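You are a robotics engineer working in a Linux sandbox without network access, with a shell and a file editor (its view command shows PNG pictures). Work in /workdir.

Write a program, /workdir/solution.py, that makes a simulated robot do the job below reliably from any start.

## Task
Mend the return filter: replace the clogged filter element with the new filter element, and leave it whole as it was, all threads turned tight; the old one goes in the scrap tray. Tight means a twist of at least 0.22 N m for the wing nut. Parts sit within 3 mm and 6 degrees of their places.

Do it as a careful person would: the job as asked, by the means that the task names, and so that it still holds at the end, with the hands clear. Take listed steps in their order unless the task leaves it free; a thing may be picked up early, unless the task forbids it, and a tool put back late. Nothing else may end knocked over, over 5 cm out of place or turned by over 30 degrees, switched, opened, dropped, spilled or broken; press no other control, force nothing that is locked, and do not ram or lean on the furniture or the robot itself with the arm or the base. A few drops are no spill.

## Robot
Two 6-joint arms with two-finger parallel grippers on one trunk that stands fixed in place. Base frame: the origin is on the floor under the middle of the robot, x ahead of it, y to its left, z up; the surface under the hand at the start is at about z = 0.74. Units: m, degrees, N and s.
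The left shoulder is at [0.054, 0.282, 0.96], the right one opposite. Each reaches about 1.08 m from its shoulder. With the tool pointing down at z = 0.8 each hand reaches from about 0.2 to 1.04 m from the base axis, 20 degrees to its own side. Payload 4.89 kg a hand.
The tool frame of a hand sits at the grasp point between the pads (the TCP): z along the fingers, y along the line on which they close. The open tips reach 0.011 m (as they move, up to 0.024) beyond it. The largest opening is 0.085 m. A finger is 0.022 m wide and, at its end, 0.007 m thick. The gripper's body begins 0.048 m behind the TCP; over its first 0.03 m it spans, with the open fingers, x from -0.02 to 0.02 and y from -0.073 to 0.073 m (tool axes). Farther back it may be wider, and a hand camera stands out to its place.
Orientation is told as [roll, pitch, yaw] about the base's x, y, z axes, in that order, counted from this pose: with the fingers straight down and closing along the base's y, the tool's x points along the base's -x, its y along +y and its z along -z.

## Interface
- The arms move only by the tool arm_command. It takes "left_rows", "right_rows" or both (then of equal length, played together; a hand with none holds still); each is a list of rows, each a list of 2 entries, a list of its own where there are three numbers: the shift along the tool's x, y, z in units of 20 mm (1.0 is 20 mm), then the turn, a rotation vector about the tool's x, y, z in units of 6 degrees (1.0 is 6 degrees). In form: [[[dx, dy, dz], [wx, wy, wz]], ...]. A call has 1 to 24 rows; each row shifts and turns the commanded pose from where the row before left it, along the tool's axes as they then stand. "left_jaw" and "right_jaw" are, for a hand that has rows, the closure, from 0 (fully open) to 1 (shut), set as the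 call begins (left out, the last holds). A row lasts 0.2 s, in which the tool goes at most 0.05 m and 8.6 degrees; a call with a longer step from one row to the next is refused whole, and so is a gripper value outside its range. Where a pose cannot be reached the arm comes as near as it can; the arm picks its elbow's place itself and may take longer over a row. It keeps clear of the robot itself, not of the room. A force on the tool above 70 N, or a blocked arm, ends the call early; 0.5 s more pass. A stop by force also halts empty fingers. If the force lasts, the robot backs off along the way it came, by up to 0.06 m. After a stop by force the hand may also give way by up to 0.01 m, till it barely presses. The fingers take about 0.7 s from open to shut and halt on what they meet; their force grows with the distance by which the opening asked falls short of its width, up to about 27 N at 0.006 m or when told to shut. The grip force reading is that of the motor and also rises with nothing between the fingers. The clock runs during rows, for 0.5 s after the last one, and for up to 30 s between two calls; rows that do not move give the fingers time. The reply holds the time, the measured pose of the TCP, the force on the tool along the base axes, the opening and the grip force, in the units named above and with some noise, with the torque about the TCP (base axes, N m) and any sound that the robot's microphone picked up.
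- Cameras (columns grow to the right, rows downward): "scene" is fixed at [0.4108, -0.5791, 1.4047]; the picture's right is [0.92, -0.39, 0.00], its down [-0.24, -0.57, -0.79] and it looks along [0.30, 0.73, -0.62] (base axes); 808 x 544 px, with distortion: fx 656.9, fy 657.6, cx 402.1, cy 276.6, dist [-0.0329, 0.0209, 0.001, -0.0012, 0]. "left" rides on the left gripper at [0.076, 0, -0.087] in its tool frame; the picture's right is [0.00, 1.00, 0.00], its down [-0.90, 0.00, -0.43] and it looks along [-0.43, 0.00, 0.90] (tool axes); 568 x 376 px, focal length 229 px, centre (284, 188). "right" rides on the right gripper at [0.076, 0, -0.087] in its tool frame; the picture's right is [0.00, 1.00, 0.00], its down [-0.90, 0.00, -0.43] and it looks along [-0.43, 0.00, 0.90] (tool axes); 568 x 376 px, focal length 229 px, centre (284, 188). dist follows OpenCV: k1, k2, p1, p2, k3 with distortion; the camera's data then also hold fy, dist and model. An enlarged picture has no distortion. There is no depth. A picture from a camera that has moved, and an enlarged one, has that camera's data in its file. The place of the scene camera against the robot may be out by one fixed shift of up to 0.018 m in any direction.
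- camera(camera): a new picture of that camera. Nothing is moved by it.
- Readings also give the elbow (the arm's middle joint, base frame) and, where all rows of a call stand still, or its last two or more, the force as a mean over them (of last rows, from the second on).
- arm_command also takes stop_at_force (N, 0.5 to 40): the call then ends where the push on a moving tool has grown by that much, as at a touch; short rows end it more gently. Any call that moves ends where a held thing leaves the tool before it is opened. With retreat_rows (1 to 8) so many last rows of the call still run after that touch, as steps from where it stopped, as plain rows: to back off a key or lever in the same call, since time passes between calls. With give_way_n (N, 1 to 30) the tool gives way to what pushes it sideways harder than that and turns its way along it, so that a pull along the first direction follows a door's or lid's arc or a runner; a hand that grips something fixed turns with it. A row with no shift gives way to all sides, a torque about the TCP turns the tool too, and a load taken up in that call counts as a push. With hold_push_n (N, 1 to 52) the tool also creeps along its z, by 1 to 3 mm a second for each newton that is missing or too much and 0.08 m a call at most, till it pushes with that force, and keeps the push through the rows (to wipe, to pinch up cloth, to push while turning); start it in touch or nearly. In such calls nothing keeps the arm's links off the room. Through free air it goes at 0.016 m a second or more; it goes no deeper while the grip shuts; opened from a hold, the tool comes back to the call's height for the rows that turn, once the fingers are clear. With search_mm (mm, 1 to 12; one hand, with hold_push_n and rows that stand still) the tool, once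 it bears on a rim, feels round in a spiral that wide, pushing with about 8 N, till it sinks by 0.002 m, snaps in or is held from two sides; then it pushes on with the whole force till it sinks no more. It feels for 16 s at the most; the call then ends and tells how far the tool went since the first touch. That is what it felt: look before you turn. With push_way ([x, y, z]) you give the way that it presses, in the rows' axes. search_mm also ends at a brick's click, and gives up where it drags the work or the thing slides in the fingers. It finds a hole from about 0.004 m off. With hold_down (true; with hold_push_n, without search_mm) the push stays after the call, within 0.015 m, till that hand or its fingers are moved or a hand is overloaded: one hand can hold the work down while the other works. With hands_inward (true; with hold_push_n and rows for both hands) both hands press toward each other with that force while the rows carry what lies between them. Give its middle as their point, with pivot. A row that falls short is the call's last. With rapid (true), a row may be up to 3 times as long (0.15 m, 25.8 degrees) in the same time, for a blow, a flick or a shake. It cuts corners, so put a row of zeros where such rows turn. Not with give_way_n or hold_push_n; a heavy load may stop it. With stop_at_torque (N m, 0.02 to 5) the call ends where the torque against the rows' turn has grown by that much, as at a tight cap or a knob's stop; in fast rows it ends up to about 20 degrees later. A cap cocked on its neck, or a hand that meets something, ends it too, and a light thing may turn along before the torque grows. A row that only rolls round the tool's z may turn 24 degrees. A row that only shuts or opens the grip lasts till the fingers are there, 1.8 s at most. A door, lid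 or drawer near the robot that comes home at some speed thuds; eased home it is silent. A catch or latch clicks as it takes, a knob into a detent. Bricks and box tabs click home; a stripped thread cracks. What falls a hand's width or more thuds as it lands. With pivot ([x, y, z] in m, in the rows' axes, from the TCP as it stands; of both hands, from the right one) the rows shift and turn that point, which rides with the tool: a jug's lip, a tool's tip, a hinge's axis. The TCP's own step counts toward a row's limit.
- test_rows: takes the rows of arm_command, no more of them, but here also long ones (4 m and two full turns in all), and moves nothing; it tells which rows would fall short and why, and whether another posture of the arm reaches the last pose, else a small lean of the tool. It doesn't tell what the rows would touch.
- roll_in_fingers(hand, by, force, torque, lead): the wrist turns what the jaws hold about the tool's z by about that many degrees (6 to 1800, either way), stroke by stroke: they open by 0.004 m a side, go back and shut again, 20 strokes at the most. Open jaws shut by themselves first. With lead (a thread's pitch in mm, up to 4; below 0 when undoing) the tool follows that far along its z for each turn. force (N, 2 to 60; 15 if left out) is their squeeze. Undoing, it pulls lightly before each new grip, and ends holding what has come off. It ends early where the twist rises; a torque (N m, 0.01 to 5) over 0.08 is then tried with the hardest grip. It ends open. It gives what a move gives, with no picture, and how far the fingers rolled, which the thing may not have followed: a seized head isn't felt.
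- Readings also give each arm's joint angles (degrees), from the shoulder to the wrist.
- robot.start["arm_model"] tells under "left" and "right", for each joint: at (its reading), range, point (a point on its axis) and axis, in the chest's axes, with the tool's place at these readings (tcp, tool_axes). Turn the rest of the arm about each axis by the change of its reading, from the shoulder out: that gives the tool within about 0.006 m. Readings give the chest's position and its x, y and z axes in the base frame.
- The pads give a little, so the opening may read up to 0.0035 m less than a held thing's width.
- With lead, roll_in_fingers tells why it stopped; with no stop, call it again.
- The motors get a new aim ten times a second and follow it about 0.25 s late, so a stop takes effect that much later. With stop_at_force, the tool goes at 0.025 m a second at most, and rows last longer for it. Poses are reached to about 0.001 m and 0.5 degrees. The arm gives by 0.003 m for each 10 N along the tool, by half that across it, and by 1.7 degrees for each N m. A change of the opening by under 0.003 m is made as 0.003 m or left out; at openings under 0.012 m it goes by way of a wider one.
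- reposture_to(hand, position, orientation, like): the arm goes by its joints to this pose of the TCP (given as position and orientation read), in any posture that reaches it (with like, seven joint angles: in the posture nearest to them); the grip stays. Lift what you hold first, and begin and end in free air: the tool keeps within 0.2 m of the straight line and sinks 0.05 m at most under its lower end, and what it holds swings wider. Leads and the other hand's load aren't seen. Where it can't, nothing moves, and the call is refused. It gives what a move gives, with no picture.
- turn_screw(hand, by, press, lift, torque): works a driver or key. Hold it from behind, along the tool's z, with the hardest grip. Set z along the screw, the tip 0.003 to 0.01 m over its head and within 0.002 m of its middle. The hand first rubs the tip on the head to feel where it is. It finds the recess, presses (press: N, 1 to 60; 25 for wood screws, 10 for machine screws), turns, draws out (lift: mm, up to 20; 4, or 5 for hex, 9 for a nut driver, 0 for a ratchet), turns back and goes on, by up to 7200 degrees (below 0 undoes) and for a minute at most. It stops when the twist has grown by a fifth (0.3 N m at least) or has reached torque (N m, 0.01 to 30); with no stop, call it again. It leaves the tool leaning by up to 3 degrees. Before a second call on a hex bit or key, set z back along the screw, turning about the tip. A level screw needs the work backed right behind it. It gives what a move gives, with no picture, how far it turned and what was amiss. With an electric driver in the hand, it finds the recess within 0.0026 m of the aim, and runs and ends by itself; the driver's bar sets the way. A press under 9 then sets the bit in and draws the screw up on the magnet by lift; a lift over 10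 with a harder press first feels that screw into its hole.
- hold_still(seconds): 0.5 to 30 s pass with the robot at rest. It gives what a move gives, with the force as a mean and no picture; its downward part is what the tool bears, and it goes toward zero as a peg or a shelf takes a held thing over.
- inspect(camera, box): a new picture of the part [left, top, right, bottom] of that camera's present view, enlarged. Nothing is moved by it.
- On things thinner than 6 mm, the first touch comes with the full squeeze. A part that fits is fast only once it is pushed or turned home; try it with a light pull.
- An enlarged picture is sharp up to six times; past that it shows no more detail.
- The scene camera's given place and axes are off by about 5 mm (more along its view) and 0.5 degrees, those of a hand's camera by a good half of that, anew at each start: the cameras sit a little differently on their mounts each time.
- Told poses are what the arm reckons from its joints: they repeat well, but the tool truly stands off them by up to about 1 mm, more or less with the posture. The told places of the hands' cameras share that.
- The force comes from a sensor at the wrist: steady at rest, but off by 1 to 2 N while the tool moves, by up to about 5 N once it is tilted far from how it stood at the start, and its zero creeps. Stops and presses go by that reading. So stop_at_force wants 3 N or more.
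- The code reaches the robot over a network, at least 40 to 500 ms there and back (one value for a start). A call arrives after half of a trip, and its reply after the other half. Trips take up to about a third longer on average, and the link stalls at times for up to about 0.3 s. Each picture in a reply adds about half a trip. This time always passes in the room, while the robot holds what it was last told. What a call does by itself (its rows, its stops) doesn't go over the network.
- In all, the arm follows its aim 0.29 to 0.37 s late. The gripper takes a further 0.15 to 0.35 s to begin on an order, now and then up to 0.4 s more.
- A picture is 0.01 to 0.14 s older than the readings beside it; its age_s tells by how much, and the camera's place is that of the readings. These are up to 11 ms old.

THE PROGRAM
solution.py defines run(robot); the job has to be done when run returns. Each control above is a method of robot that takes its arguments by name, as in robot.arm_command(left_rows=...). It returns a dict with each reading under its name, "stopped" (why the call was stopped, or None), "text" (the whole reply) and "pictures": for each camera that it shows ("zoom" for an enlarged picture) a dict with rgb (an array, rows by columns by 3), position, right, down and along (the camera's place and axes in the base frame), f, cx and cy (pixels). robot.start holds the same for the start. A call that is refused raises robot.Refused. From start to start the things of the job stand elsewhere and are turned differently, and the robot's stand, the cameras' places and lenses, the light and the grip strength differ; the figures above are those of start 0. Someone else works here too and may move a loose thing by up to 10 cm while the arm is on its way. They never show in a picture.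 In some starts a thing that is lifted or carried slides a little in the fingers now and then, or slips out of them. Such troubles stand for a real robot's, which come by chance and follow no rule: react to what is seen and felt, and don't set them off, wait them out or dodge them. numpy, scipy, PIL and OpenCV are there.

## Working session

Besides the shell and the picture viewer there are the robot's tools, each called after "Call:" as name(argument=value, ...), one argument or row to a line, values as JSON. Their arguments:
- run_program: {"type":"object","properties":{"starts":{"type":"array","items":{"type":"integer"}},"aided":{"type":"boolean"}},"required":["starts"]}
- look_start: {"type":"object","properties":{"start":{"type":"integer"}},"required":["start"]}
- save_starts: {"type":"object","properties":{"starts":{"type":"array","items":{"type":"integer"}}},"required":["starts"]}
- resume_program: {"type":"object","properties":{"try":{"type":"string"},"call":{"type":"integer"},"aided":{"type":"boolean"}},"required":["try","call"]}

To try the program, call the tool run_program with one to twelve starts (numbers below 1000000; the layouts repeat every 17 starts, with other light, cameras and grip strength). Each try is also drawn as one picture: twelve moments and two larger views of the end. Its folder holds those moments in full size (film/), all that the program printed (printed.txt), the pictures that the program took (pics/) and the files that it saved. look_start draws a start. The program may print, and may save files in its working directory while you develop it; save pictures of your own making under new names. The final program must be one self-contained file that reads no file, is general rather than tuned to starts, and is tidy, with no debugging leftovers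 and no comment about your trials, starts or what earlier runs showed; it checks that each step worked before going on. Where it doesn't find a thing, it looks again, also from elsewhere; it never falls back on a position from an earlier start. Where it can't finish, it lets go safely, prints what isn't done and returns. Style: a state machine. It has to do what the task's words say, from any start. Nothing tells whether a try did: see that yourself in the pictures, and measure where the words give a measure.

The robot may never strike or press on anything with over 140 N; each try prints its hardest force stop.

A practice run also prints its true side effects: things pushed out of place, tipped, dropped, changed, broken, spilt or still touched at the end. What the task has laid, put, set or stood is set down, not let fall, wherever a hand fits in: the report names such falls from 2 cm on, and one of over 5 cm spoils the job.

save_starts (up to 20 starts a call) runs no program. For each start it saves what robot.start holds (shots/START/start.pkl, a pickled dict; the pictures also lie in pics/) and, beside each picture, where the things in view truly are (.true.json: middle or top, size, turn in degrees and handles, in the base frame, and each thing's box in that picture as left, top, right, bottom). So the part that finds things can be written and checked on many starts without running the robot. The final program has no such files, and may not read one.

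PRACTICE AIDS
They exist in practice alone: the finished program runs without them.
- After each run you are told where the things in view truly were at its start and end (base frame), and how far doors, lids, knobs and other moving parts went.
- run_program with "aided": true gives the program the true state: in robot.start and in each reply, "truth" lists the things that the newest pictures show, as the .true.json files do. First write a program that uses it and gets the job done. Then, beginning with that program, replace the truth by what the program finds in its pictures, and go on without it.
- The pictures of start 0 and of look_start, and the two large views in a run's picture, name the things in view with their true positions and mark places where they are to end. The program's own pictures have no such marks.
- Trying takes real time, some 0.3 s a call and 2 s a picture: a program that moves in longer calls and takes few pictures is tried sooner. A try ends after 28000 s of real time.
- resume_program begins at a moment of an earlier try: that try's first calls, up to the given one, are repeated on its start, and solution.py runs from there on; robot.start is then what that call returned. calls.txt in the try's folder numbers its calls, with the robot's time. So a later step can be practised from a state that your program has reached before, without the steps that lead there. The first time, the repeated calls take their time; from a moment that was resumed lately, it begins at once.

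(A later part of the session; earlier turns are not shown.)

```bash
cd /workdir; wc -l dev/core.py dev/harness.py; cat dev/build.sh; sed -n 1,420p dev/core.py
```

```text
 1108 dev/core.py
   82 dev/harness.py
 1190 total
#!/bin/sh
cd /workdir; cat dev/core.py dev/harness.py > solution.py; python3 -c "import solution" && echo built
"""Mend the return filter.

The filter is a stack of round parts on an upright stud, held by a wing nut. The nearer arm
undoes the nut, lays the parts out on the table, puts the clogged element in the scrap tray
and builds the stack up again around the new one. The other arm helps with what is out of
reach. Parts are found in the hand cameras' pictures by their circular edges.

Lengths are in metres, angles in degrees and places in the base frame, unless noted.
"""

import math
from collections import namedtuple
from enum import Enum, auto

import cv2
import numpy as np
from scipy import ndimage, optimize
from scipy.spatial.transform import Rotation

# ---------------------------------------------------------------- the work

UP = np.array([0.0, 0.0, 1.0])
TABLE = 0.74
STUD_TIP = TABLE + 0.141
HEAD_TOP = TABLE + 0.045
TRAVEL = STUD_TIP + 0.047     # at this level nothing is in the way of an empty hand
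TRAY_FLOOR = TABLE + 0.004
TRAY_RIM = TABLE + 0.035
PITCH = 0.00125               # of the stud's thread
THREAD = 0.008                # how far the nut runs from its seat till it is off
WING_SPAN = 0.042
TIGHT = 0.32                  # N m: well over what is asked, well under what strips
BARE = 0.035                  # radius of bare table that a part is laid out on

# face: height of the top face over the part's foot; seat: height of the foot over the table
# when the part is in place; grip: height of the fingertips over the foot; rings: circular
# edges as (radius, depth under the face, half that shows), in millimetres.
Part = namedtuple("Part", "name width face seat grip rings")
ALL, NEAR, FAR = 0, 1, -1
ELEMENT_RINGS = ((21.88, 0, ALL), (22.3, 0.45, NEAR), (10.45, 0, ALL), (9.4, 1, FAR))
OLD = Part("clogged filter element", 0.0446, 0.044, 0.045, 0.029, ELEMENT_RINGS)
NEW = OLD._replace(name="new filter element")
BYPASS = Part("bypass disc", 0.0422, 0.008, 0.089, 0.0015,
              ((20.55, 0, ALL), (21.05, 0.5, NEAR), (5.65, 0, ALL), (4.4, 1.2, FAR)))
MAGNET = Part("magnet ring", 0.032, 0.008, 0.097, 0.0015,
              ((15.55, 0, ALL), (16, 0.5, NEAR), (5.6, 0, ALL), (4.5, 1.1, FAR)))
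SPRING = Part("element spring", 0.018, 0.012, 0.105, 0.0015,
              ((7.7, 1.5, ALL), (6.1, 1.5, ALL), (7.6, 10.5, NEAR)))
HOUSING = Part("filter housing", 0.0588, 0.085, 0.038, 0.053,
               ((28.1, 1.15, ALL), (4.47, 0, ALL)))
COLLAR = Part("sealing collar", 0.0228, 0.007, 0.123, 0.0015,
              ((11.05, 0, ALL), (11.5, 0.45, NEAR), (5.15, 0, ALL), (4.35, 0.8, FAR)))
NUT = Part("wing nut", 0.017, 0.011, 0.130, 0.003,
           ((8.05, 0, ALL), (8.5, 0.5, NEAR), (5.03, 0, ALL), (4.2, 0.8, FAR)))
OVER_ELEMENT = [BYPASS, MAGNET, SPRING, HOUSING, COLLAR, NUT]
STUD_RINGS = ((2.72, 0, ALL), (3.6, 0.9, NEAR))
FILTER_RINGS = ((2.72, 0, ALL), (5.03, 0, ALL), (8.05, 0, ALL), (11.05, 11, NEAR),
                (28.1, 19.15, ALL))
# One wing's upper edge, from the hub out and back, in millimetres from the hub's face.
WING = ((8, 1.7, 0.7), (13, 1.7, 8), (19.6, 1.7, 8),
        (19.6, -1.7, 8), (13, -1.7, 8), (8, -1.7, 0.7))


def girth(part):
    return WING_SPAN if part is NUT else part.width


class Setback(Exception):
    """A step went wrong, and is to be tried again from a safe state."""


def at_level(point, z):
    return np.array([point[0], point[1], z])


def apart(a, b):
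    """Distance in the horizontal plane."""
    return np.linalg.norm(np.asarray(a)[..., :2] - np.asarray(b)[..., :2], axis=-1)


def turned(axis, degrees):
    return Rotation.from_rotvec(axis * math.radians(degrees)).as_matrix()


def circle(count):
    """Level unit vectors, evenly all round."""
    angle = np.linspace(0, 2 * math.pi, count, endpoint=False)
    return np.column_stack([np.cos(angle), np.sin(angle), np.zeros(count)])


def half_turn_near(angle, wanted):
    """The angle, give or take half turns, that lies nearest to the wanted one."""
    return wanted + (angle - wanted + 90) % 180 - 90


# ---------------------------------------------------------------- seeing

Fit = namedtuple("Fit", "centre score")
GOOD_FIT = 0.45
UNSURE_DEPTH = np.arange(-0.016, 0.0161, 0.002)   # before a camera's mount is known


def camera_axes(picture):
    return np.column_stack([picture[key] for key in ("right", "down", "along")])


class View:
    """A picture with its camera's pose, corrected by the error of the camera's mount."""

    def __init__(self, picture, mount):
        axes = camera_axes(picture)
        self.picture = picture
        self.place = picture["position"] + axes @ mount[:3]
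        self.axes = axes @ Rotation.from_rotvec(mount[3:]).as_matrix()

    def pixels(self, points):
        local = (points - self.place) @ self.axes
        slopes = local[..., :2] / np.maximum(local[..., 2:], 1e-3)
        return self.picture["f"] * slopes + (self.picture["cx"], self.picture["cy"])

    def on_level(self, points, z):
        """Where the lines of sight through these points cross a level."""
        rays = points - self.place
        return self.place + rays * (z - self.place[2]) / rays[..., 2:]


class Plan:
    """A square around a point, redrawn from a view so that its level is true to scale."""

    def __init__(self, view, centre, half, cell=None):
        self.view, self.centre = view, centre
        pixel = (centre - view.place) @ view.axes[:, 2] / view.picture["f"]
        self.cell = cell or max(pixel, half / 350)
        self.middle = int(half / self.cell)
        self.points = self.point(np.moveaxis(np.indices((2 * self.middle + 1,) * 2), 0, -1))
        rgb = view.picture["rgb"]
        pixels = (view.pixels(self.points) - 0.5).astype(np.float32)
        self.rgb = cv2.remap(rgb, pixels, None, cv2.INTER_CUBIC,
                             borderMode=cv2.BORDER_REPLICATE).astype(np.float32)
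        self.seen = np.all((pixels >= 0) & (pixels <= np.array(rgb.shape[1::-1]) - 1), axis=-1)

    def point(self, index):
        flat = (np.asarray(index) - self.middle) * self.cell
        return self.centre + flat @ np.eye(2, 3)

    def index(self, points):
        flat = (self.view.on_level(points, self.centre[2]) - self.centre)[..., :2]
        return flat / self.cell + self.middle


class Edges:
    """The edges in a plan, kept by doubled angle so that it's no matter which side is lighter.

    An outline is a pair of arrays: points, and the ways that it runs there. Its score is
    the share of it that lies along edges.
    """

    def __init__(self, plan, tolerance):
        self.plan = plan
        smooth = cv2.GaussianBlur(plan.rgb, (0, 0), 1.0)
        slopes = [cv2.Sobel(smooth, cv2.CV_32F, *order) for order in ((1, 0), (0, 1))]
        channel = np.argmax(np.hypot(*slopes), axis=-1)[..., None]
        dy, dx = (8 * np.take_along_axis(slope, channel, -1)[..., 0] for slope in slopes)
        grain = 16 + (np.median(np.hypot(dy, dx)[plan.seen]) if plan.seen.any() else 0)
        thin = cv2.Canny(dy.astype(np.int16), dx.astype(np.int16), 1.6 * grain, 3 * grain,
                         L2gradient=True)
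        field = -self.doubled(np.dstack([dx, dy])) * ((thin > 0) & plan.seen)[..., None]
        blur = max(1.0, tolerance / plan.cell)
        self.field = cv2.GaussianBlur(field, (0, 0), blur) * blur * math.sqrt(2 * math.pi)

    @staticmethod
    def doubled(ways):
        angle = 2 * np.arctan2(ways[..., 1], ways[..., 0])
        return np.stack([np.cos(angle), np.sin(angle)], axis=-1)

    def score(self, points, ways):
        index = self.plan.index(points)
        wanted = self.doubled(self.plan.index(points + 1e-4 * ways) - index)
        return sum(ndimage.map_coordinates(self.field[..., k], index.T, order=1) @ wanted[:, k]
                   for k in (0, 1)) / len(points)

    def scores(self, points, ways, centre, span):
        """The score of a level outline, shifted from its centre to each cell within a span."""
        home = self.plan.index(centre)
        cells = np.rint(self.plan.index(centre + points) - home).astype(int)
        reach = np.abs(cells).max()
        kernel = np.zeros((2 * reach + 1, 2 * reach + 1, 2), np.float32)
        np.add.at(kernel, tuple((cells + reach).T), self.doubled(ways) / len(points))
        scores = sum(cv2.filter2D(self.field[..., k], -1, kernel[..., k],
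                                  borderType=cv2.BORDER_CONSTANT) for k in (0, 1))
        scores[apart(self.plan.points, self.plan.point(home)) > span] = -1
        return scores


def ring_outline(rings, to_camera):
    points, ways = [], []
    for radius, depth, half in rings:
        out = circle(int(20 * radius))
        out = out[half * (out @ to_camera) >= 0]
        points.append((radius * out - depth * UP) / 1000)
        ways.append(np.cross(UP, out))
    return np.concatenate(points), np.concatenate(ways)


def ring_size(rings):
    return max(radius + 0.7 * depth for radius, depth, _ in rings) / 1000


def fit_rings(view, rings, guess, span, drops=(0.0,)):
    """Find a face near a guess. With several drops under that, its height is free."""
    plan = Plan(view, guess, ring_size(rings) + span + 1.3 * np.abs(drops).max() + 0.003)
    edges = Edges(plan, 0.00015)
    points, ways = ring_outline(rings, view.place - guess)
    best, start = -math.inf, guess
    for drop in drops:
        scores = edges.scores(points, ways, guess - drop * UP, span)
        if scores.max() > best:
            best = scores.max()
            peak = plan.point(np.unravel_index(scores.argmax(), scores.shape))
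            start = view.on_level(peak, guess[2] - drop)
    sight = (start - view.place) / (start - view.place)[2]
    moves = plan.cell * np.array([(1, 0, 0), (0, 1, 0), 5 * sight][:2 + (len(drops) > 1)])
    result = optimize.minimize(
        lambda steps: -edges.score(start + steps @ moves + points, ways), np.zeros(len(moves)),
        method="Nelder-Mead", options={"xatol": 0.05, "fatol": 1e-4,
                                       "initial_simplex": np.eye(len(moves) + 1, len(moves), -1)})
    return Fit(start + result.x @ moves, -result.fun)


def likely_places(view, rings, around, span):
    """A few places on a level where a face's outer edge may be, the likeliest first."""
    depth = max(rings)[1] / 1000
    rings = [(radius, 0, ALL) for radius, deep, half in rings
             if half == ALL and abs(deep / 1000 - depth) < 0.002]
    around = around - depth * UP
    plan = Plan(view, around, span + ring_size(rings), min(0.001, span / 250))
    scores = Edges(plan, 1.2 * plan.cell).scores(*ring_outline(rings, UP), around, span)
    places = []
    while len(places) < 4 and scores.max() > 0.35:
        place = plan.point(np.unravel_index(scores.argmax(), scores.shape))
        scores[apart(plan.points, place) < 0.015] = -1
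        places.append(place + depth * UP)
    return places


def wing_angle(view, face):
    """The heading of the wings of the nut that has this face; None if they don't show."""
    edges = Edges(Plan(view, face + 0.008 * UP, 0.028), 0.0004)
    corners = np.array(WING) / 1000
    lines = list(zip(corners, corners[1:]))
    points = np.concatenate([np.linspace(a, b, 16) for a, b in lines])
    ways = np.repeat([(b - a) / np.linalg.norm(b - a) for a, b in lines], 16, axis=0)
    turns = [turned(UP, angle).T for angle in range(360)]
    scores = np.array([edges.score(face + points @ turn, ways @ turn) for turn in turns])
    scores = ndimage.gaussian_filter1d(scores[:180] + scores[180:], 1.5, mode="wrap") / 2
    return float(scores.argmax()) if scores.max() > 0.25 else None


def find_tray(view, around, span):
    """The middle of the red tray's floor; None if it doesn't show."""
    plan = Plan(view, at_level(around, TRAY_RIM), span, 0.002)
    r, g, b = np.moveaxis(plan.rgb, -1, 0)
    red = plan.seen & (r > 1.5 * np.maximum(g, b) + 10) & (g - b < 0.25 * (r - b))
    labels, count = ndimage.label(ndimage.binary_opening(red))
    if not count:
        return None
    cells = np.argwhere(labels == 1 + np.bincount(labels.ravel())[1:].argmax())
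    middle, sides, _ = cv2.minAreaRect(cells.astype(np.float32))
    if not 0.095 < min(sides) * plan.cell <= max(sides) * plan.cell < 0.155:
        return None
    return at_level(plan.point(middle), TRAY_FLOOR)


def bare_table(plan):
    """Which cells of a plan show the green table top with no sharp edge on it."""
    shade = np.log(cv2.GaussianBlur(plan.rgb, (0, 0), 0.003 / plan.cell) + 20)
    slope = np.hypot(*np.gradient(shade, plan.cell, axis=(0, 1))).max(axis=-1)
    r, g, b = np.moveaxis(cv2.GaussianBlur(shade, (0, 0), 0.02 / plan.cell), -1, 0)
    return plan.seen & (slope < 30) & (g + b - 2 * r > -0.05)


def open_spots(views):
    """The spots of the table that one of the views shows with bare table all round."""
    plans = [Plan(view, np.array([0.7, 0.0, TABLE]), 0.6, 0.002) for view in views]
    room = np.max([ndimage.distance_transform_edt(np.pad(bare_table(plan), 1))[1:-1, 1:-1]
                   for plan in plans], axis=0) * plans[0].cell
    labels, _ = ndimage.label(room > BARE)
    table = labels == 1 + np.bincount(labels.ravel(), minlength=2)[1:].argmax()
    return plans[0].points[::5, ::5][table[::5, ::5]]


def solve_mount(sightings, level):
    """The error of a camera's mount that makes its sightings of one point agree.

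    Returns that error, the point, and how far the sightings still miss it sideways.
    """
    def misses(values):
        for view, centre in sightings:
            true = View(view.picture, values[:6])
            sight = true.axes @ view.axes.T @ (centre - view.place)
            miss = true.place + sight - at_level(values[6:], level)
            sight /= np.linalg.norm(sight)
            yield miss - (miss @ sight) * sight, miss @ sight

    def weighted(values):
        terms = [np.append(across / 0.00015, along / 0.0005) for across, along in misses(values)]
        return np.concatenate(terms + [values[:3] / 0.005, values[3:6] / math.radians(0.25)])

    start = np.append(np.zeros(6), sightings[0][1][:2])
    values = optimize.least_squares(weighted, start, x_scale=1e-3).x
    worst = max(np.linalg.norm(across) for across, _ in misses(values))
    return values[:6], at_level(values[6:], level), worst


# ---------------------------------------------------------------- moving

FULL_OPENING = 0.085
CAMERA = np.array([0.0763, 0.0, -0.0865])   # in the tool's frame
STILL = [[0, 0, 0], [0, 0, 0]]


def tool_axes(yaw, lean=0.0):
    """The tool pointing down, then leaned about its closing line with the camera upmost."""
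    return turned(UP, yaw) @ np.diag([-1.0, 1.0, -1.0]) @ turned(np.array([0, 1, 0]), lean)


def turn_between(axes, other):
    return Rotation.from_matrix(axes.T @ other).as_rotvec(degrees=True)


def finger_length(opening):
    """How far the fingertips stand beyond the TCP at an opening."""
    return math.sqrt(0.0575 ** 2 - (opening / 2 - 0.0055) ** 2) - 0.033


def reach_at(z):
    """How far from its base an arm can hold the tool upright at this height."""
    return math.hypot(math.sqrt(0.817 ** 2 - (z - 0.718) ** 2) + 0.1, 0.127) - 0.002


class Hand:
    """One arm with its gripper and camera."""

    def __init__(self, robot, side):
        self.robot, self.side = robot, side
        self.base = np.array(robot.start["arm_model"][side]["point"][0][:2])
        self.outward = np.sign(self.base[1])
        self.note(robot.start)
        self.aim = self.position              # where the arm would stand but for its play
        self.yaw, self.lean = self.read("orientation")[2], 0.0
        self.load = None                      # the loose part in the fingers
        self.held = None                      # that part's foot, in the tool's frame
        self.sighted = None                   # where its face showed then, in the tool's frame
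        picture = robot.start["pictures"][side]
        self.lens = self.axes.T @ camera_axes(picture)
        self.bias = picture["position"] - self.position - self.axes @ CAMERA
        self.mount, self.calibrated = np.zeros(6), False
        self.first_view = self.view(picture)

    def note(self, reply):
        self.reply = reply
        self.position = self.read("position")
        turn = Rotation.from_euler("xyz", self.read("orientation"), degrees=True)
        self.axes = turn.as_matrix() @ tool_axes(0)

    def read(self, name):
        return np.array(self.reply[f"{self.side}_{name}"], float)

    @property
    def hold(self):
        """From the TCP to the load's foot."""
        return self.axes @ self.held

    def spare_reach(self, point):
        return reach_at(point[2]) - apart(point, self.base)

    def within_reach(self, point):
        short = min(0.0, self.spare_reach(point))
        return point + short * at_level(point[:2] - self.base, 0) / apart(point, self.base)

    def command(self, rows, jaw=None, **stops):
        """Play rows. True if one of the stops ended them."""
        orders = {f"{self.side}_rows": rows}
        if jaw is not None:
            orders[f"{self.side}_jaw"] = jaw
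        self.note(self.robot.arm_command(**orders, **stops))
        stopped = self.reply["stopped"]
        if stopped:
            self.aim = self.position
            askew = turn_between(tool_axes(self.yaw, self.lean), self.axes)
            if np.linalg.norm(askew) > 0.6:
                x, y, _ = self.axes[:, 1]
                self.yaw += (math.degrees(math.atan2(-x, y)) - self.yaw + 180) % 360 - 180
                self.lean = math.degrees(math.asin(self.axes[2, 0])) if self.lean else 0.0
        if self.load and not self.holds(self.load):
            raise Setback(f"the {self.load.name} slipped out")
        if stopped and not stops:
            raise Setback(f"the {self.side} arm was {stopped}")
        return bool(stopped)

    def move(self, target, yaw=None, lean=None, step=0.035, turn_step=22.5, **stops):
        """Go straight to a point, keeping within reach. True if a stop ended the move."""
        start = np.append(self.aim, (self.yaw, self.lean))
        end = np.append(target, (self.yaw if yaw is None else yaw,
                                 self.lean if lean is None else lean))
        length, turn = np.linalg.norm((end - start)[:3]), np.linalg.norm((end - start)[3:])
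        if apart(start, end) > 0.005 or start[4] or end[4]:
            turn_step = min(turn_step, 8.0)
        poses = np.linspace(start, end, 1 + math.ceil(max(1, length / step, turn / turn_step)))
        path = [self.aim] + [self.within_reach(pose[:3]) for pose in poses[1:]]
        tools = [tool_axes(*pose[3:]) for pose in poses]
        askew = turn_between(self.axes, tools[0])
        if turn or length < 0.02 or stops or np.linalg.norm(askew) < 0.4:
            askew = np.zeros(3)
        count = len(poses) - 1
        rows = [[(tools[i].T @ (path[i + 1] - path[i]) / 0.02).tolist(),
                 ((turn_between(tools[i], tools[i + 1]) + askew / count) / 6).tolist()]
                for i in range(count)]
        for first in range(0, count, 24):
            last = min(first + 24, count)
```

```bash
cd /workdir; sed -n 420,900p dev/core.py
```

```text
            last = min(first + 24, count)
            self.aim, (self.yaw, self.lean) = path[last], poses[last, 3:]
            if self.command(rows[first:last], **stops):
                return True
        miss = self.position - self.aim
        self.aim = self.aim + min(1.0, 0.25 + 2 * length + 1e5 * miss @ miss) * miss
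        return False

    def settle(self, target):
        """Go to a point nearby, and correct for the arm's play."""
        for _ in range(5):
            self.aim = self.position
            self.move(target)
            if apart(self.position, target) < 0.0004:
                return

    def lift(self, height, **options):
        return self.move(self.aim + height * UP, **options)

    def lower_to_touch(self, z, step):
        """Go straight down to a level at most. True if something stopped the tool."""
        touched = math.inf
        while self.lift(z - self.aim[2], step=step, stop_at_force=4):
            if self.position[2] < z + 0.0062 or touched - self.position[2] < 0.001:
                return True
            touched = self.position[2]
        return False

    def open(self, opening):
        self.load = None
        self.command([STILL], jaw=max(0.0, 1 - opening / FULL_OPENING))

    def close(self):
        self.command([STILL], jaw=1.0)

    def holds(self, part):
        return self.read("opening") > part.width / 2 - 0.002

    def feel(self):
        """The mean force on the tool and the torque about the upright, at rest."""
        self.command([STILL] * 4)
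        return self.read("ft_force"), self.read("ft_torque")[2]

    def view(self, picture):
        """A picture as a view. It also tells the tool's pose afresh."""
        picture = dict(picture, position=picture["position"] - self.bias)
        self.axes = camera_axes(picture) @ self.lens.T
        self.position = picture["position"] - self.axes @ CAMERA
        return View(picture, self.mount)

    def picture(self):
        return self.view(self.robot.camera(camera=self.side)["pictures"][self.side])

    def zoom(self, point, radius):
        """An enlarged view of what lies within a radius of a point."""
        right, down, along = (self.axes @ self.lens).T
        whole = dict(self.first_view.picture, right=right, down=down, along=along,
                     position=self.position + self.axes @ CAMERA)
        pixels = View(whole, self.mount).pixels(point + radius * circle(16))
        frame = np.array(whole["rgb"].shape[1::-1])
        size = frame * np.clip((np.ptp(pixels, axis=0) / frame).max(), 1 / 6, 1)
        corner = np.clip((pixels.min(axis=0) + pixels.max(axis=0) - size) / 2, 0, frame - size)
        box = [int(value) for value in np.append(corner, corner + size)]
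        return self.view(self.robot.inspect(camera=self.side, box=box)["pictures"]["zoom"])

    def see(self, rings, face, span, drops=None):
        """Look for a face near where it is expected: the view and the best fit."""
        if drops is None:
            drops = (0.0,) if self.calibrated else UNSURE_DEPTH
        slack = span + 0.4 * np.ptp(drops) + 0.002
        view = self.zoom(face - np.mean(drops) * UP, ring_size(rings) + slack)
        return view, fit_rings(view, rings, face, span, drops)


# ---------------------------------------------------------------- the job

class State(Enum):
    SURVEY = auto()
    ALIGN = auto()
    UNDO = auto()
    STRIP = auto()
    SCRAP = auto()
    BUILD = auto()
    TIGHTEN = auto()
    CHECK = auto()
    RECOVER = auto()
    DONE = auto()


MOST_SETBACKS = 14
SURVEY_POINTS = ((0.72, 0.22), (0.55, 0.25), (0.78, 0.4), (0.78, 0.15), (0.6, 0.5))
VANTAGES = ((0.07, 0, 0), (-0.07, 0, 0.1), (0, 0.14, 0.06), (0, -0.14, 0.06), (-0.2, 0, 0.1))
# The gripper as discs in the tool's plane: x, y, radius, and height over the TCP.
GRIPPER = ((0, 0.05, 0.02, 0.02), (0, -0.05, 0.02, 0.02), (0, 0.055, 0.025, 0.045),
           (0, -0.055, 0.025, 0.045), (0, 0, 0.045, 0.07), (0.076, 0, 0.035, 0.06))
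# Where a bore is tried on the stud, in the tool's plane, in millimetres from where it should go.
TRIES = ((0, 0), (0, 0), (1.3, 0), (-1.3, 0), (0, 1.3), (0, -1.3), (2.5, 0), (-2.5, 0))


class Job:
    """The state machine, and what it knows about where the parts are."""

    def __init__(self, robot):
        self.robot = robot
        self.hands = [Hand(robot, "left"), Hand(robot, "right")]
        self.main = None                  # the hand that works on the filter
        self.busy = None                  # the hand that is out over the table
        self.stud = None                  # its tip
        self.stud_fresh = False           # whether it was seen since it was last touched
        self.tray = None
        self.spots = None                 # where parts may be laid out
        self.stack = [OLD] + OVER_ELEMENT  # what is on the stud, from the bottom up
        self.lying = {}                   # the foot of each part on the table
        self.old_foot = None
        self.scrapped = self.tight = False

    def run(self):
        steps = {State.SURVEY: self.survey, State.ALIGN: self.align, State.UNDO: self.undo,
                 State.STRIP: self.strip, State.SCRAP: self.scrap, State.BUILD: self.build,
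                 State.TIGHTEN: self.tighten, State.CHECK: self.check,
                 State.RECOVER: self.recover}
        state, setbacks = State.SURVEY, 0
        while state is not State.DONE:
            try:
                state = steps[state]() or self.next_state()
            except (Setback, self.robot.Refused) as setback:
                print(f"{state.name}: {setback}")
                state, setbacks = State.RECOVER, setbacks + 1
                if setbacks > MOST_SETBACKS:
                    self.give_up()
                    return
        print("The filter is mended, and the clogged element is in the scrap tray.")

    def next_state(self):
        if self.main is None:
            return State.SURVEY
        if not self.main.calibrated:
            return State.ALIGN
        if OLD in self.stack:
            return State.UNDO if NUT in self.stack else State.STRIP
        if not self.scrapped:
            return State.SCRAP
        if NUT not in self.stack:
            return State.BUILD
        return State.CHECK if self.tight else State.TIGHTEN

    # ------------------------------------------------------------ states

    def survey(self):
        """Find the filter, the new element, the tray and room on the table."""
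        views = [hand.first_view for hand in self.hands]
        middle = np.array([0.75, 0.0])
        filters, elements, trays = [], [], []
        for x, y in SURVEY_POINTS:
            for hand in self.hands:
                self.busy = hand
                hand.move(np.array([x, y * hand.outward, 1.1]), yaw=0)
                view = hand.picture()
                views.append(view)
                filters += self.scan(hand, view, FILTER_RINGS, at_level(middle, STUD_TIP), 0.5)
                elements += self.scan(hand, view, NEW.rings, at_level(middle, TABLE + NEW.face), 0.5)
                tray = find_tray(view, middle, 0.55)
                if tray is not None:
                    trays.append((apart(tray, view.place), tray))
            if filters and elements and trays:
                break
        else:
            raise Setback("the filter, the new element or the tray is not to be seen")
        self.stud = at_level(max(filters, key=lambda fit: fit.score).centre, STUD_TIP)
        self.lying[NEW] = at_level(max(elements, key=lambda fit: fit.score).centre, TABLE)
        self.tray = min(trays, key=lambda entry: entry[0])[1]
        self.spots = open_spots(views)
        self.main = max(self.hands, key=lambda hand: hand.spare_reach(self.stud))
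        self.busy = self.other(self.main)

    def align(self):
        """Learn how the main hand's camera sits, and with that where the stud is."""
        self.stud = self.calibrate(self.use(self.main), FILTER_RINGS, self.stud)
        self.stud_fresh = True

    def undo(self):
        """Run the wing nut off by half turns, and lay it out."""
        hand = self.use(self.main)
        spot = self.choose_spot(hand, NUT, 90, self.stud)
        foot = self.come_to_nut(hand)
        for _ in range(20):
            self.grip_nut(hand, foot, -50)
            foot = self.turn_nut(hand, foot, max(90.0, hand.yaw + 45))
            if foot[2] > TABLE + NUT.seat + THREAD - 0.0012 and not self.nut_on_thread(hand):
                self.lift_off(hand, hand.position - (NUT.grip + finger_length(NUT.width)) * UP)
                hand.lift(0, yaw=90)
                self.set_down(hand, spot)
                return
        raise Setback("the wing nut doesn't come off")

    def strip(self):
        """Take the top part off the stud, and lay it out unless it is the old element."""
        hand, part = self.use(self.main), self.stack[-1]
        hand.open(part.width + 0.02)
        if part is OLD:
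            self.find_tray(hand)
        else:
            spot = self.choose_spot(hand, part, 0, self.stud)
        self.find_stud(hand)
        foot = at_level(self.stud, TABLE + part.seat)
        _, fit = hand.see(part.rings, foot + part.face * UP, 0.003)
        if fit.score > GOOD_FIT and part is not SPRING:
            foot = at_level(fit.centre, foot[2])
        self.grasp(hand, part, foot)
        self.lift_off(hand, foot)
        if part is not OLD:
            self.set_down(hand, spot)

    def scrap(self):
        """Stand the old element in the tray."""
        hand = self.main
        if hand.spare_reach(self.tray + 0.1 * UP) < 0.015:
            hand = max(self.hands, key=lambda hand: hand.spare_reach(self.tray))
        self.fetch(hand, OLD)
        for _ in range(3):
            self.carry(hand, self.tray)
            tray = find_tray(hand.picture(), self.tray, 0.2)
            if tray is None or apart(tray, self.tray) < 0.02:
                break
            self.tray = tray
        self.set_down(hand, self.tray)
        self.find_tray(hand)
        self.locate(hand, OLD)
        self.note_if_scrapped()
        if not self.scrapped:
            raise Setback("the old element isn't in the tray")

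    def build(self):
        """Put the next part on the stud."""
        hand, part = self.main, ([NEW] + OVER_ELEMENT)[len(self.stack)]
        if not self.stud_fresh:
            self.find_stud(self.use(hand))
        self.fetch(hand, part)
        self.carry(hand, self.stud)
        self.check_hold(hand)
        if part is NUT:
            self.start_nut(hand)
            return
        self.thread(hand, TABLE + part.seat)
        hand.open(part.width + 0.02)
        self.stack.append(part)
        self.find_stud(hand)

    def tighten(self):
        """Run the wing nut down by half turns, and pull it tight."""
        hand = self.use(self.main)
        foot = self.come_to_nut(hand)
        _, idle = hand.feel()
        for _ in range(22):
            self.grip_nut(hand, foot, 50)
            nearly = foot[2] < TABLE + NUT.seat + 0.002
            end = min(-90.0, hand.yaw - 45)
            foot = self.turn_nut(hand, foot, end, turn_step=10 if nearly else 22.5,
                                 stop_at_torque=0.12)
            if hand.reply["stopped"] or hand.read("ft_torque")[2] - idle > 0.12:
                self.tight = self.pull_tight(hand, idle)
                if self.tight:
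                    hand.open(WING_SPAN + 0.013)
                    return
        raise Setback("the wing nut doesn't get tight")

    def check(self):
        """See that the filter stands as it did and the old element is in the tray."""
        hand = self.use(self.main)
        self.travel(hand, self.stud)
        _, fit = hand.see(FILTER_RINGS, self.stud, 0.004)
        if fit.score < GOOD_FIT:
            self.tight = False
            raise Setback("the filter doesn't look as it did")
        self.retire(hand)
        return State.DONE

    def recover(self):
        """Get the hand empty and clear, and find out where a lost part went."""
        hand = self.busy
        hand.note(self.robot.hold_still(seconds=2))
        part, self.stud_fresh = hand.load, False
        if part and hand.holds(part):
            self.set_down(hand, self.choose_spot(hand, part, hand.yaw, hand.position))
            return
        lost_at = at_level(hand.position, TABLE)
        hand.open(part.width + 0.02 if part else max(0.055, hand.read("opening") + 0.015))
        self.rise(hand)
        if part:
            self.lying[part] = lost_at
            if apart(lost_at, self.stud) < 0.03 and self.is_on_stud(hand, part):
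                del self.lying[part]
                self.stack.append(part)
            else:
                self.locate(hand, part)
                self.note_if_scrapped()

    def give_up(self):
        """Set down what is held, get the hands clear and say what is left to do."""
        for hand in self.hands:
            try:
                if hand.load:
                    hand.load = None
                    hand.lower_to_touch(TABLE + 0.02, 0.003)
                hand.open(min(FULL_OPENING, max(0.055, hand.read("opening") + 0.015)))
                self.retire(hand)
            except (Setback, self.robot.Refused) as setback:
                print(f"The {hand.side} hand could not be got clear: {setback}")
        if not self.scrapped:
            print("Not done: the clogged filter element isn't in the scrap tray.")
        for part in [NEW] + OVER_ELEMENT:
            if part not in self.stack:
                print(f"Not done: the {part.name} isn't in its place.")
        if not self.tight:
            print("Not done: the wing nut hasn't been tightened.")

    # ------------------------------------------------------------ getting about

    def other(self, hand):
        return self.hands[1 - self.hands.index(hand)]

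    def use(self, hand):
        if self.busy is not hand:
            self.retire(self.busy)
            self.busy = hand
        return hand

    def retire(self, hand):
        self.rise(hand)
        hand.move(np.array([0.5, 0.42 * hand.outward, 1.05]), yaw=0)

    @staticmethod
    def rise(hand):
        if hand.position[2] < TRAVEL - 0.003:
            hand.lift(TRAVEL - hand.aim[2])

    def travel(self, hand, point, yaw=None, higher=0.0):
        """Take the empty hand over a point."""
        self.rise(hand)
        hand.move(at_level(point, TRAVEL + higher), yaw)

    def things(self, but):
        """What stands on the table, as upright cylinders: x, y, radius and top."""
        things = [(self.stud, 0.004, STUD_TIP), (self.stud, 0.062, HEAD_TOP),
                  (self.stud, 0.087, TABLE + 0.012), (self.tray, 0.09, TRAY_RIM)]
        feet = {part: at_level(self.stud, TABLE + part.seat) for part in self.stack}
        things += [(foot, girth(part) / 2, foot[2] + part.face + 0.008 * (part is NUT))
                   for part, foot in {**feet, **self.lying}.items() if part is not but]
        return np.array([(*place[:2], radius, top) for place, radius, top in things])

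    def encounters(self, points, yaw, part, opening):
        """The gripper and a part in it against the things about, for the TCP over each point.

        Returns the sideways gap of each piece to each thing, and the level of the part's
        foot at which that piece just clears that thing.
        """
        tips = -finger_length(part.width)
        pieces = np.array([(0, 0, girth(part) / 2, tips - part.grip), *GRIPPER,
                           *((0, side * (opening / 2 + 0.005), 0.013, tips) for side in (1, -1))])
        places = points[..., None, :2] + pieces[:, :2] @ tool_axes(yaw)[:2, :2].T
        things = self.things(part)
        gaps = apart(places[..., None, :], things) - pieces[:, 2:3] - things[:, 2]
        return gaps, things[:, 3] - (pieces[:, 3:] - pieces[0, 3])

    def clearance(self, feet, yaw, part):
        """How near the open gripper comes to other things around a part with its foot there."""
        gaps, levels = self.encounters(feet, yaw, part, part.width + 0.02)
        low = feet[..., 2, None, None] < levels + 0.005
        return np.where(low, gaps, 1.0).min(axis=(-2, -1))

    def carry(self, hand, place):
        """Carry the load over a place by a short, low way that clears what stands between."""
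        part, here = hand.load, hand.aim + hand.hold
        way = np.linspace(here, place, 2 + int(apart(here, place) / 0.004))
        gaps, levels = self.encounters(way, hand.yaw, part, part.width)
        way[:, 2] = np.where(gaps < 0.01, levels, TABLE + 0.008).max(axis=(1, 2)) + 0.014
        if way[0, 2] > here[2] + 0.003:
            hand.lift(way[0, 2] - here[2], step=0.025)
        way[0, 2] = max(way[0, 2], here[2])
        while len(way) > 1:
            slopes = (way[1:, 2] - way[0, 2]) / np.arange(1, len(way))
            way = way[1 + np.flatnonzero(slopes >= slopes.max() - 1e-9)[-1]:]
            hand.move(way[0] - hand.hold)

    # ------------------------------------------------------------ finding things

    def calibrate(self, hand, rings, face):
        """Look at a face from several sides to learn the camera's mount; returns its place."""
        sightings = []
        for yaw, higher in ((0, 0.07), (0, 0), (80, 0), (-80, 0)):
            self.travel(hand, face, higher=higher)
            hand.lift(0, yaw=yaw)
            view, fit = hand.see(rings, face, 0.014)
            if fit.score < GOOD_FIT:
                continue
            sightings.append((view, fit.centre))
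            hand.mount, face, miss = solve_mount(sightings, face[2])
        if len(sightings) < 4 or miss > 0.0007:
            hand.mount = np.zeros(6)
            raise Setback(f"the {hand.side} camera's views don't agree")
        hand.calibrated = True
        return face

    @staticmethod
    def scan(hand, view, rings, around, span, taken=()):
        """Good fits from close looks at the likely places in a view, other than taken ones."""
        places = [place for place in likely_places(view, rings, around, span)
                  if all(apart(place, foot) > 0.015 for foot in taken)]
        for place in places:
            _, fit = hand.see(rings, place, 0.006 if hand.calibrated else 0.012)
            if fit.score > GOOD_FIT:
                return [fit]
        return []

    def locate(self, hand, part):
        """Find a part on the table, first where it was and then round about."""
        face = self.lying[part] + part.face * UP
        taken = [foot for other, foot in self.lying.items() if other is not part] + [self.stud]
        if self.scrapped:
            taken.append(self.old_foot)
        for x, y, higher in VANTAGES:
            self.travel(hand, face + (x, y, 0), yaw=0, higher=higher)
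            _, fit = hand.see(part.rings, face, 0.014)
            if fit.score < GOOD_FIT:
                span = 0.3 if higher else 0.14
                fits = self.scan(hand, hand.zoom(face, span), part.rings, face, span, taken)
                if not fits:
                    continue
                fit = fits[0]
            self.lying[part] = at_level(fit.centre, self.lying[part][2])
            return
        raise Setback(f"the {part.name} is not to be seen")

    def find_stud(self, hand):
        self.travel(hand, self.stud, yaw=None if apart(hand.position, self.stud) < 0.01 else 0)
        for span in (0.003, 0.012):
            _, fit = hand.see(STUD_RINGS, self.stud, span)
            if fit.score > GOOD_FIT:
                self.stud, self.stud_fresh = fit.centre, True
                return
        raise Setback("the stud is not to be seen")

    def find_tray(self, hand):
        """Get over the tray, looking again until it is where it was last seen."""
        for x, y, higher in VANTAGES:
            for _ in range(3):
                self.travel(hand, self.tray + (x, y, 0), yaw=0, higher=higher)
                tray = find_tray(hand.picture(), self.tray, 0.3)
                if tray is None:
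                    break
                moved, self.tray = apart(tray, self.tray), tray
                if moved < 0.015:
                    return
        raise Setback("the scrap tray is not to be seen")

    def is_on_stud(self, hand, part):
        self.travel(hand, self.stud, yaw=0)
        foot = TABLE + part.seat + (THREAD if part is NUT else 0)
        return hand.see(part.rings, at_level(self.stud, foot + part.face), 0.004)[1].score > GOOD_FIT

    def note_if_scrapped(self):
        if OLD in self.lying and apart(self.lying[OLD], self.tray) < 0.045:
            self.old_foot, self.scrapped = self.lying.pop(OLD), True

    # ------------------------------------------------------------ picking and placing

    def fetch(self, hand, part):
        """Get a loose part into this hand, by way of the other one if it is out of reach."""
        other = self.other(hand)
        for _ in range(5):
            if other.load is part:
                goal = self.tray if part is OLD else self.stud
                spot = self.choose_spot(other, part, other.yaw, (other.position + goal) / 2, hand)
                self.set_down(other, spot)
            if hand.load is not part:
                grasp = self.lying[part] + 0.07 * UP
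                near = hand.spare_reach(grasp) > min(0.01, other.spare_reach(grasp))
                self.pick(self.use(hand if near else other), part)
            if hand.load is part:
                return
        raise Setback(f"the {part.name} can't be reached")
```

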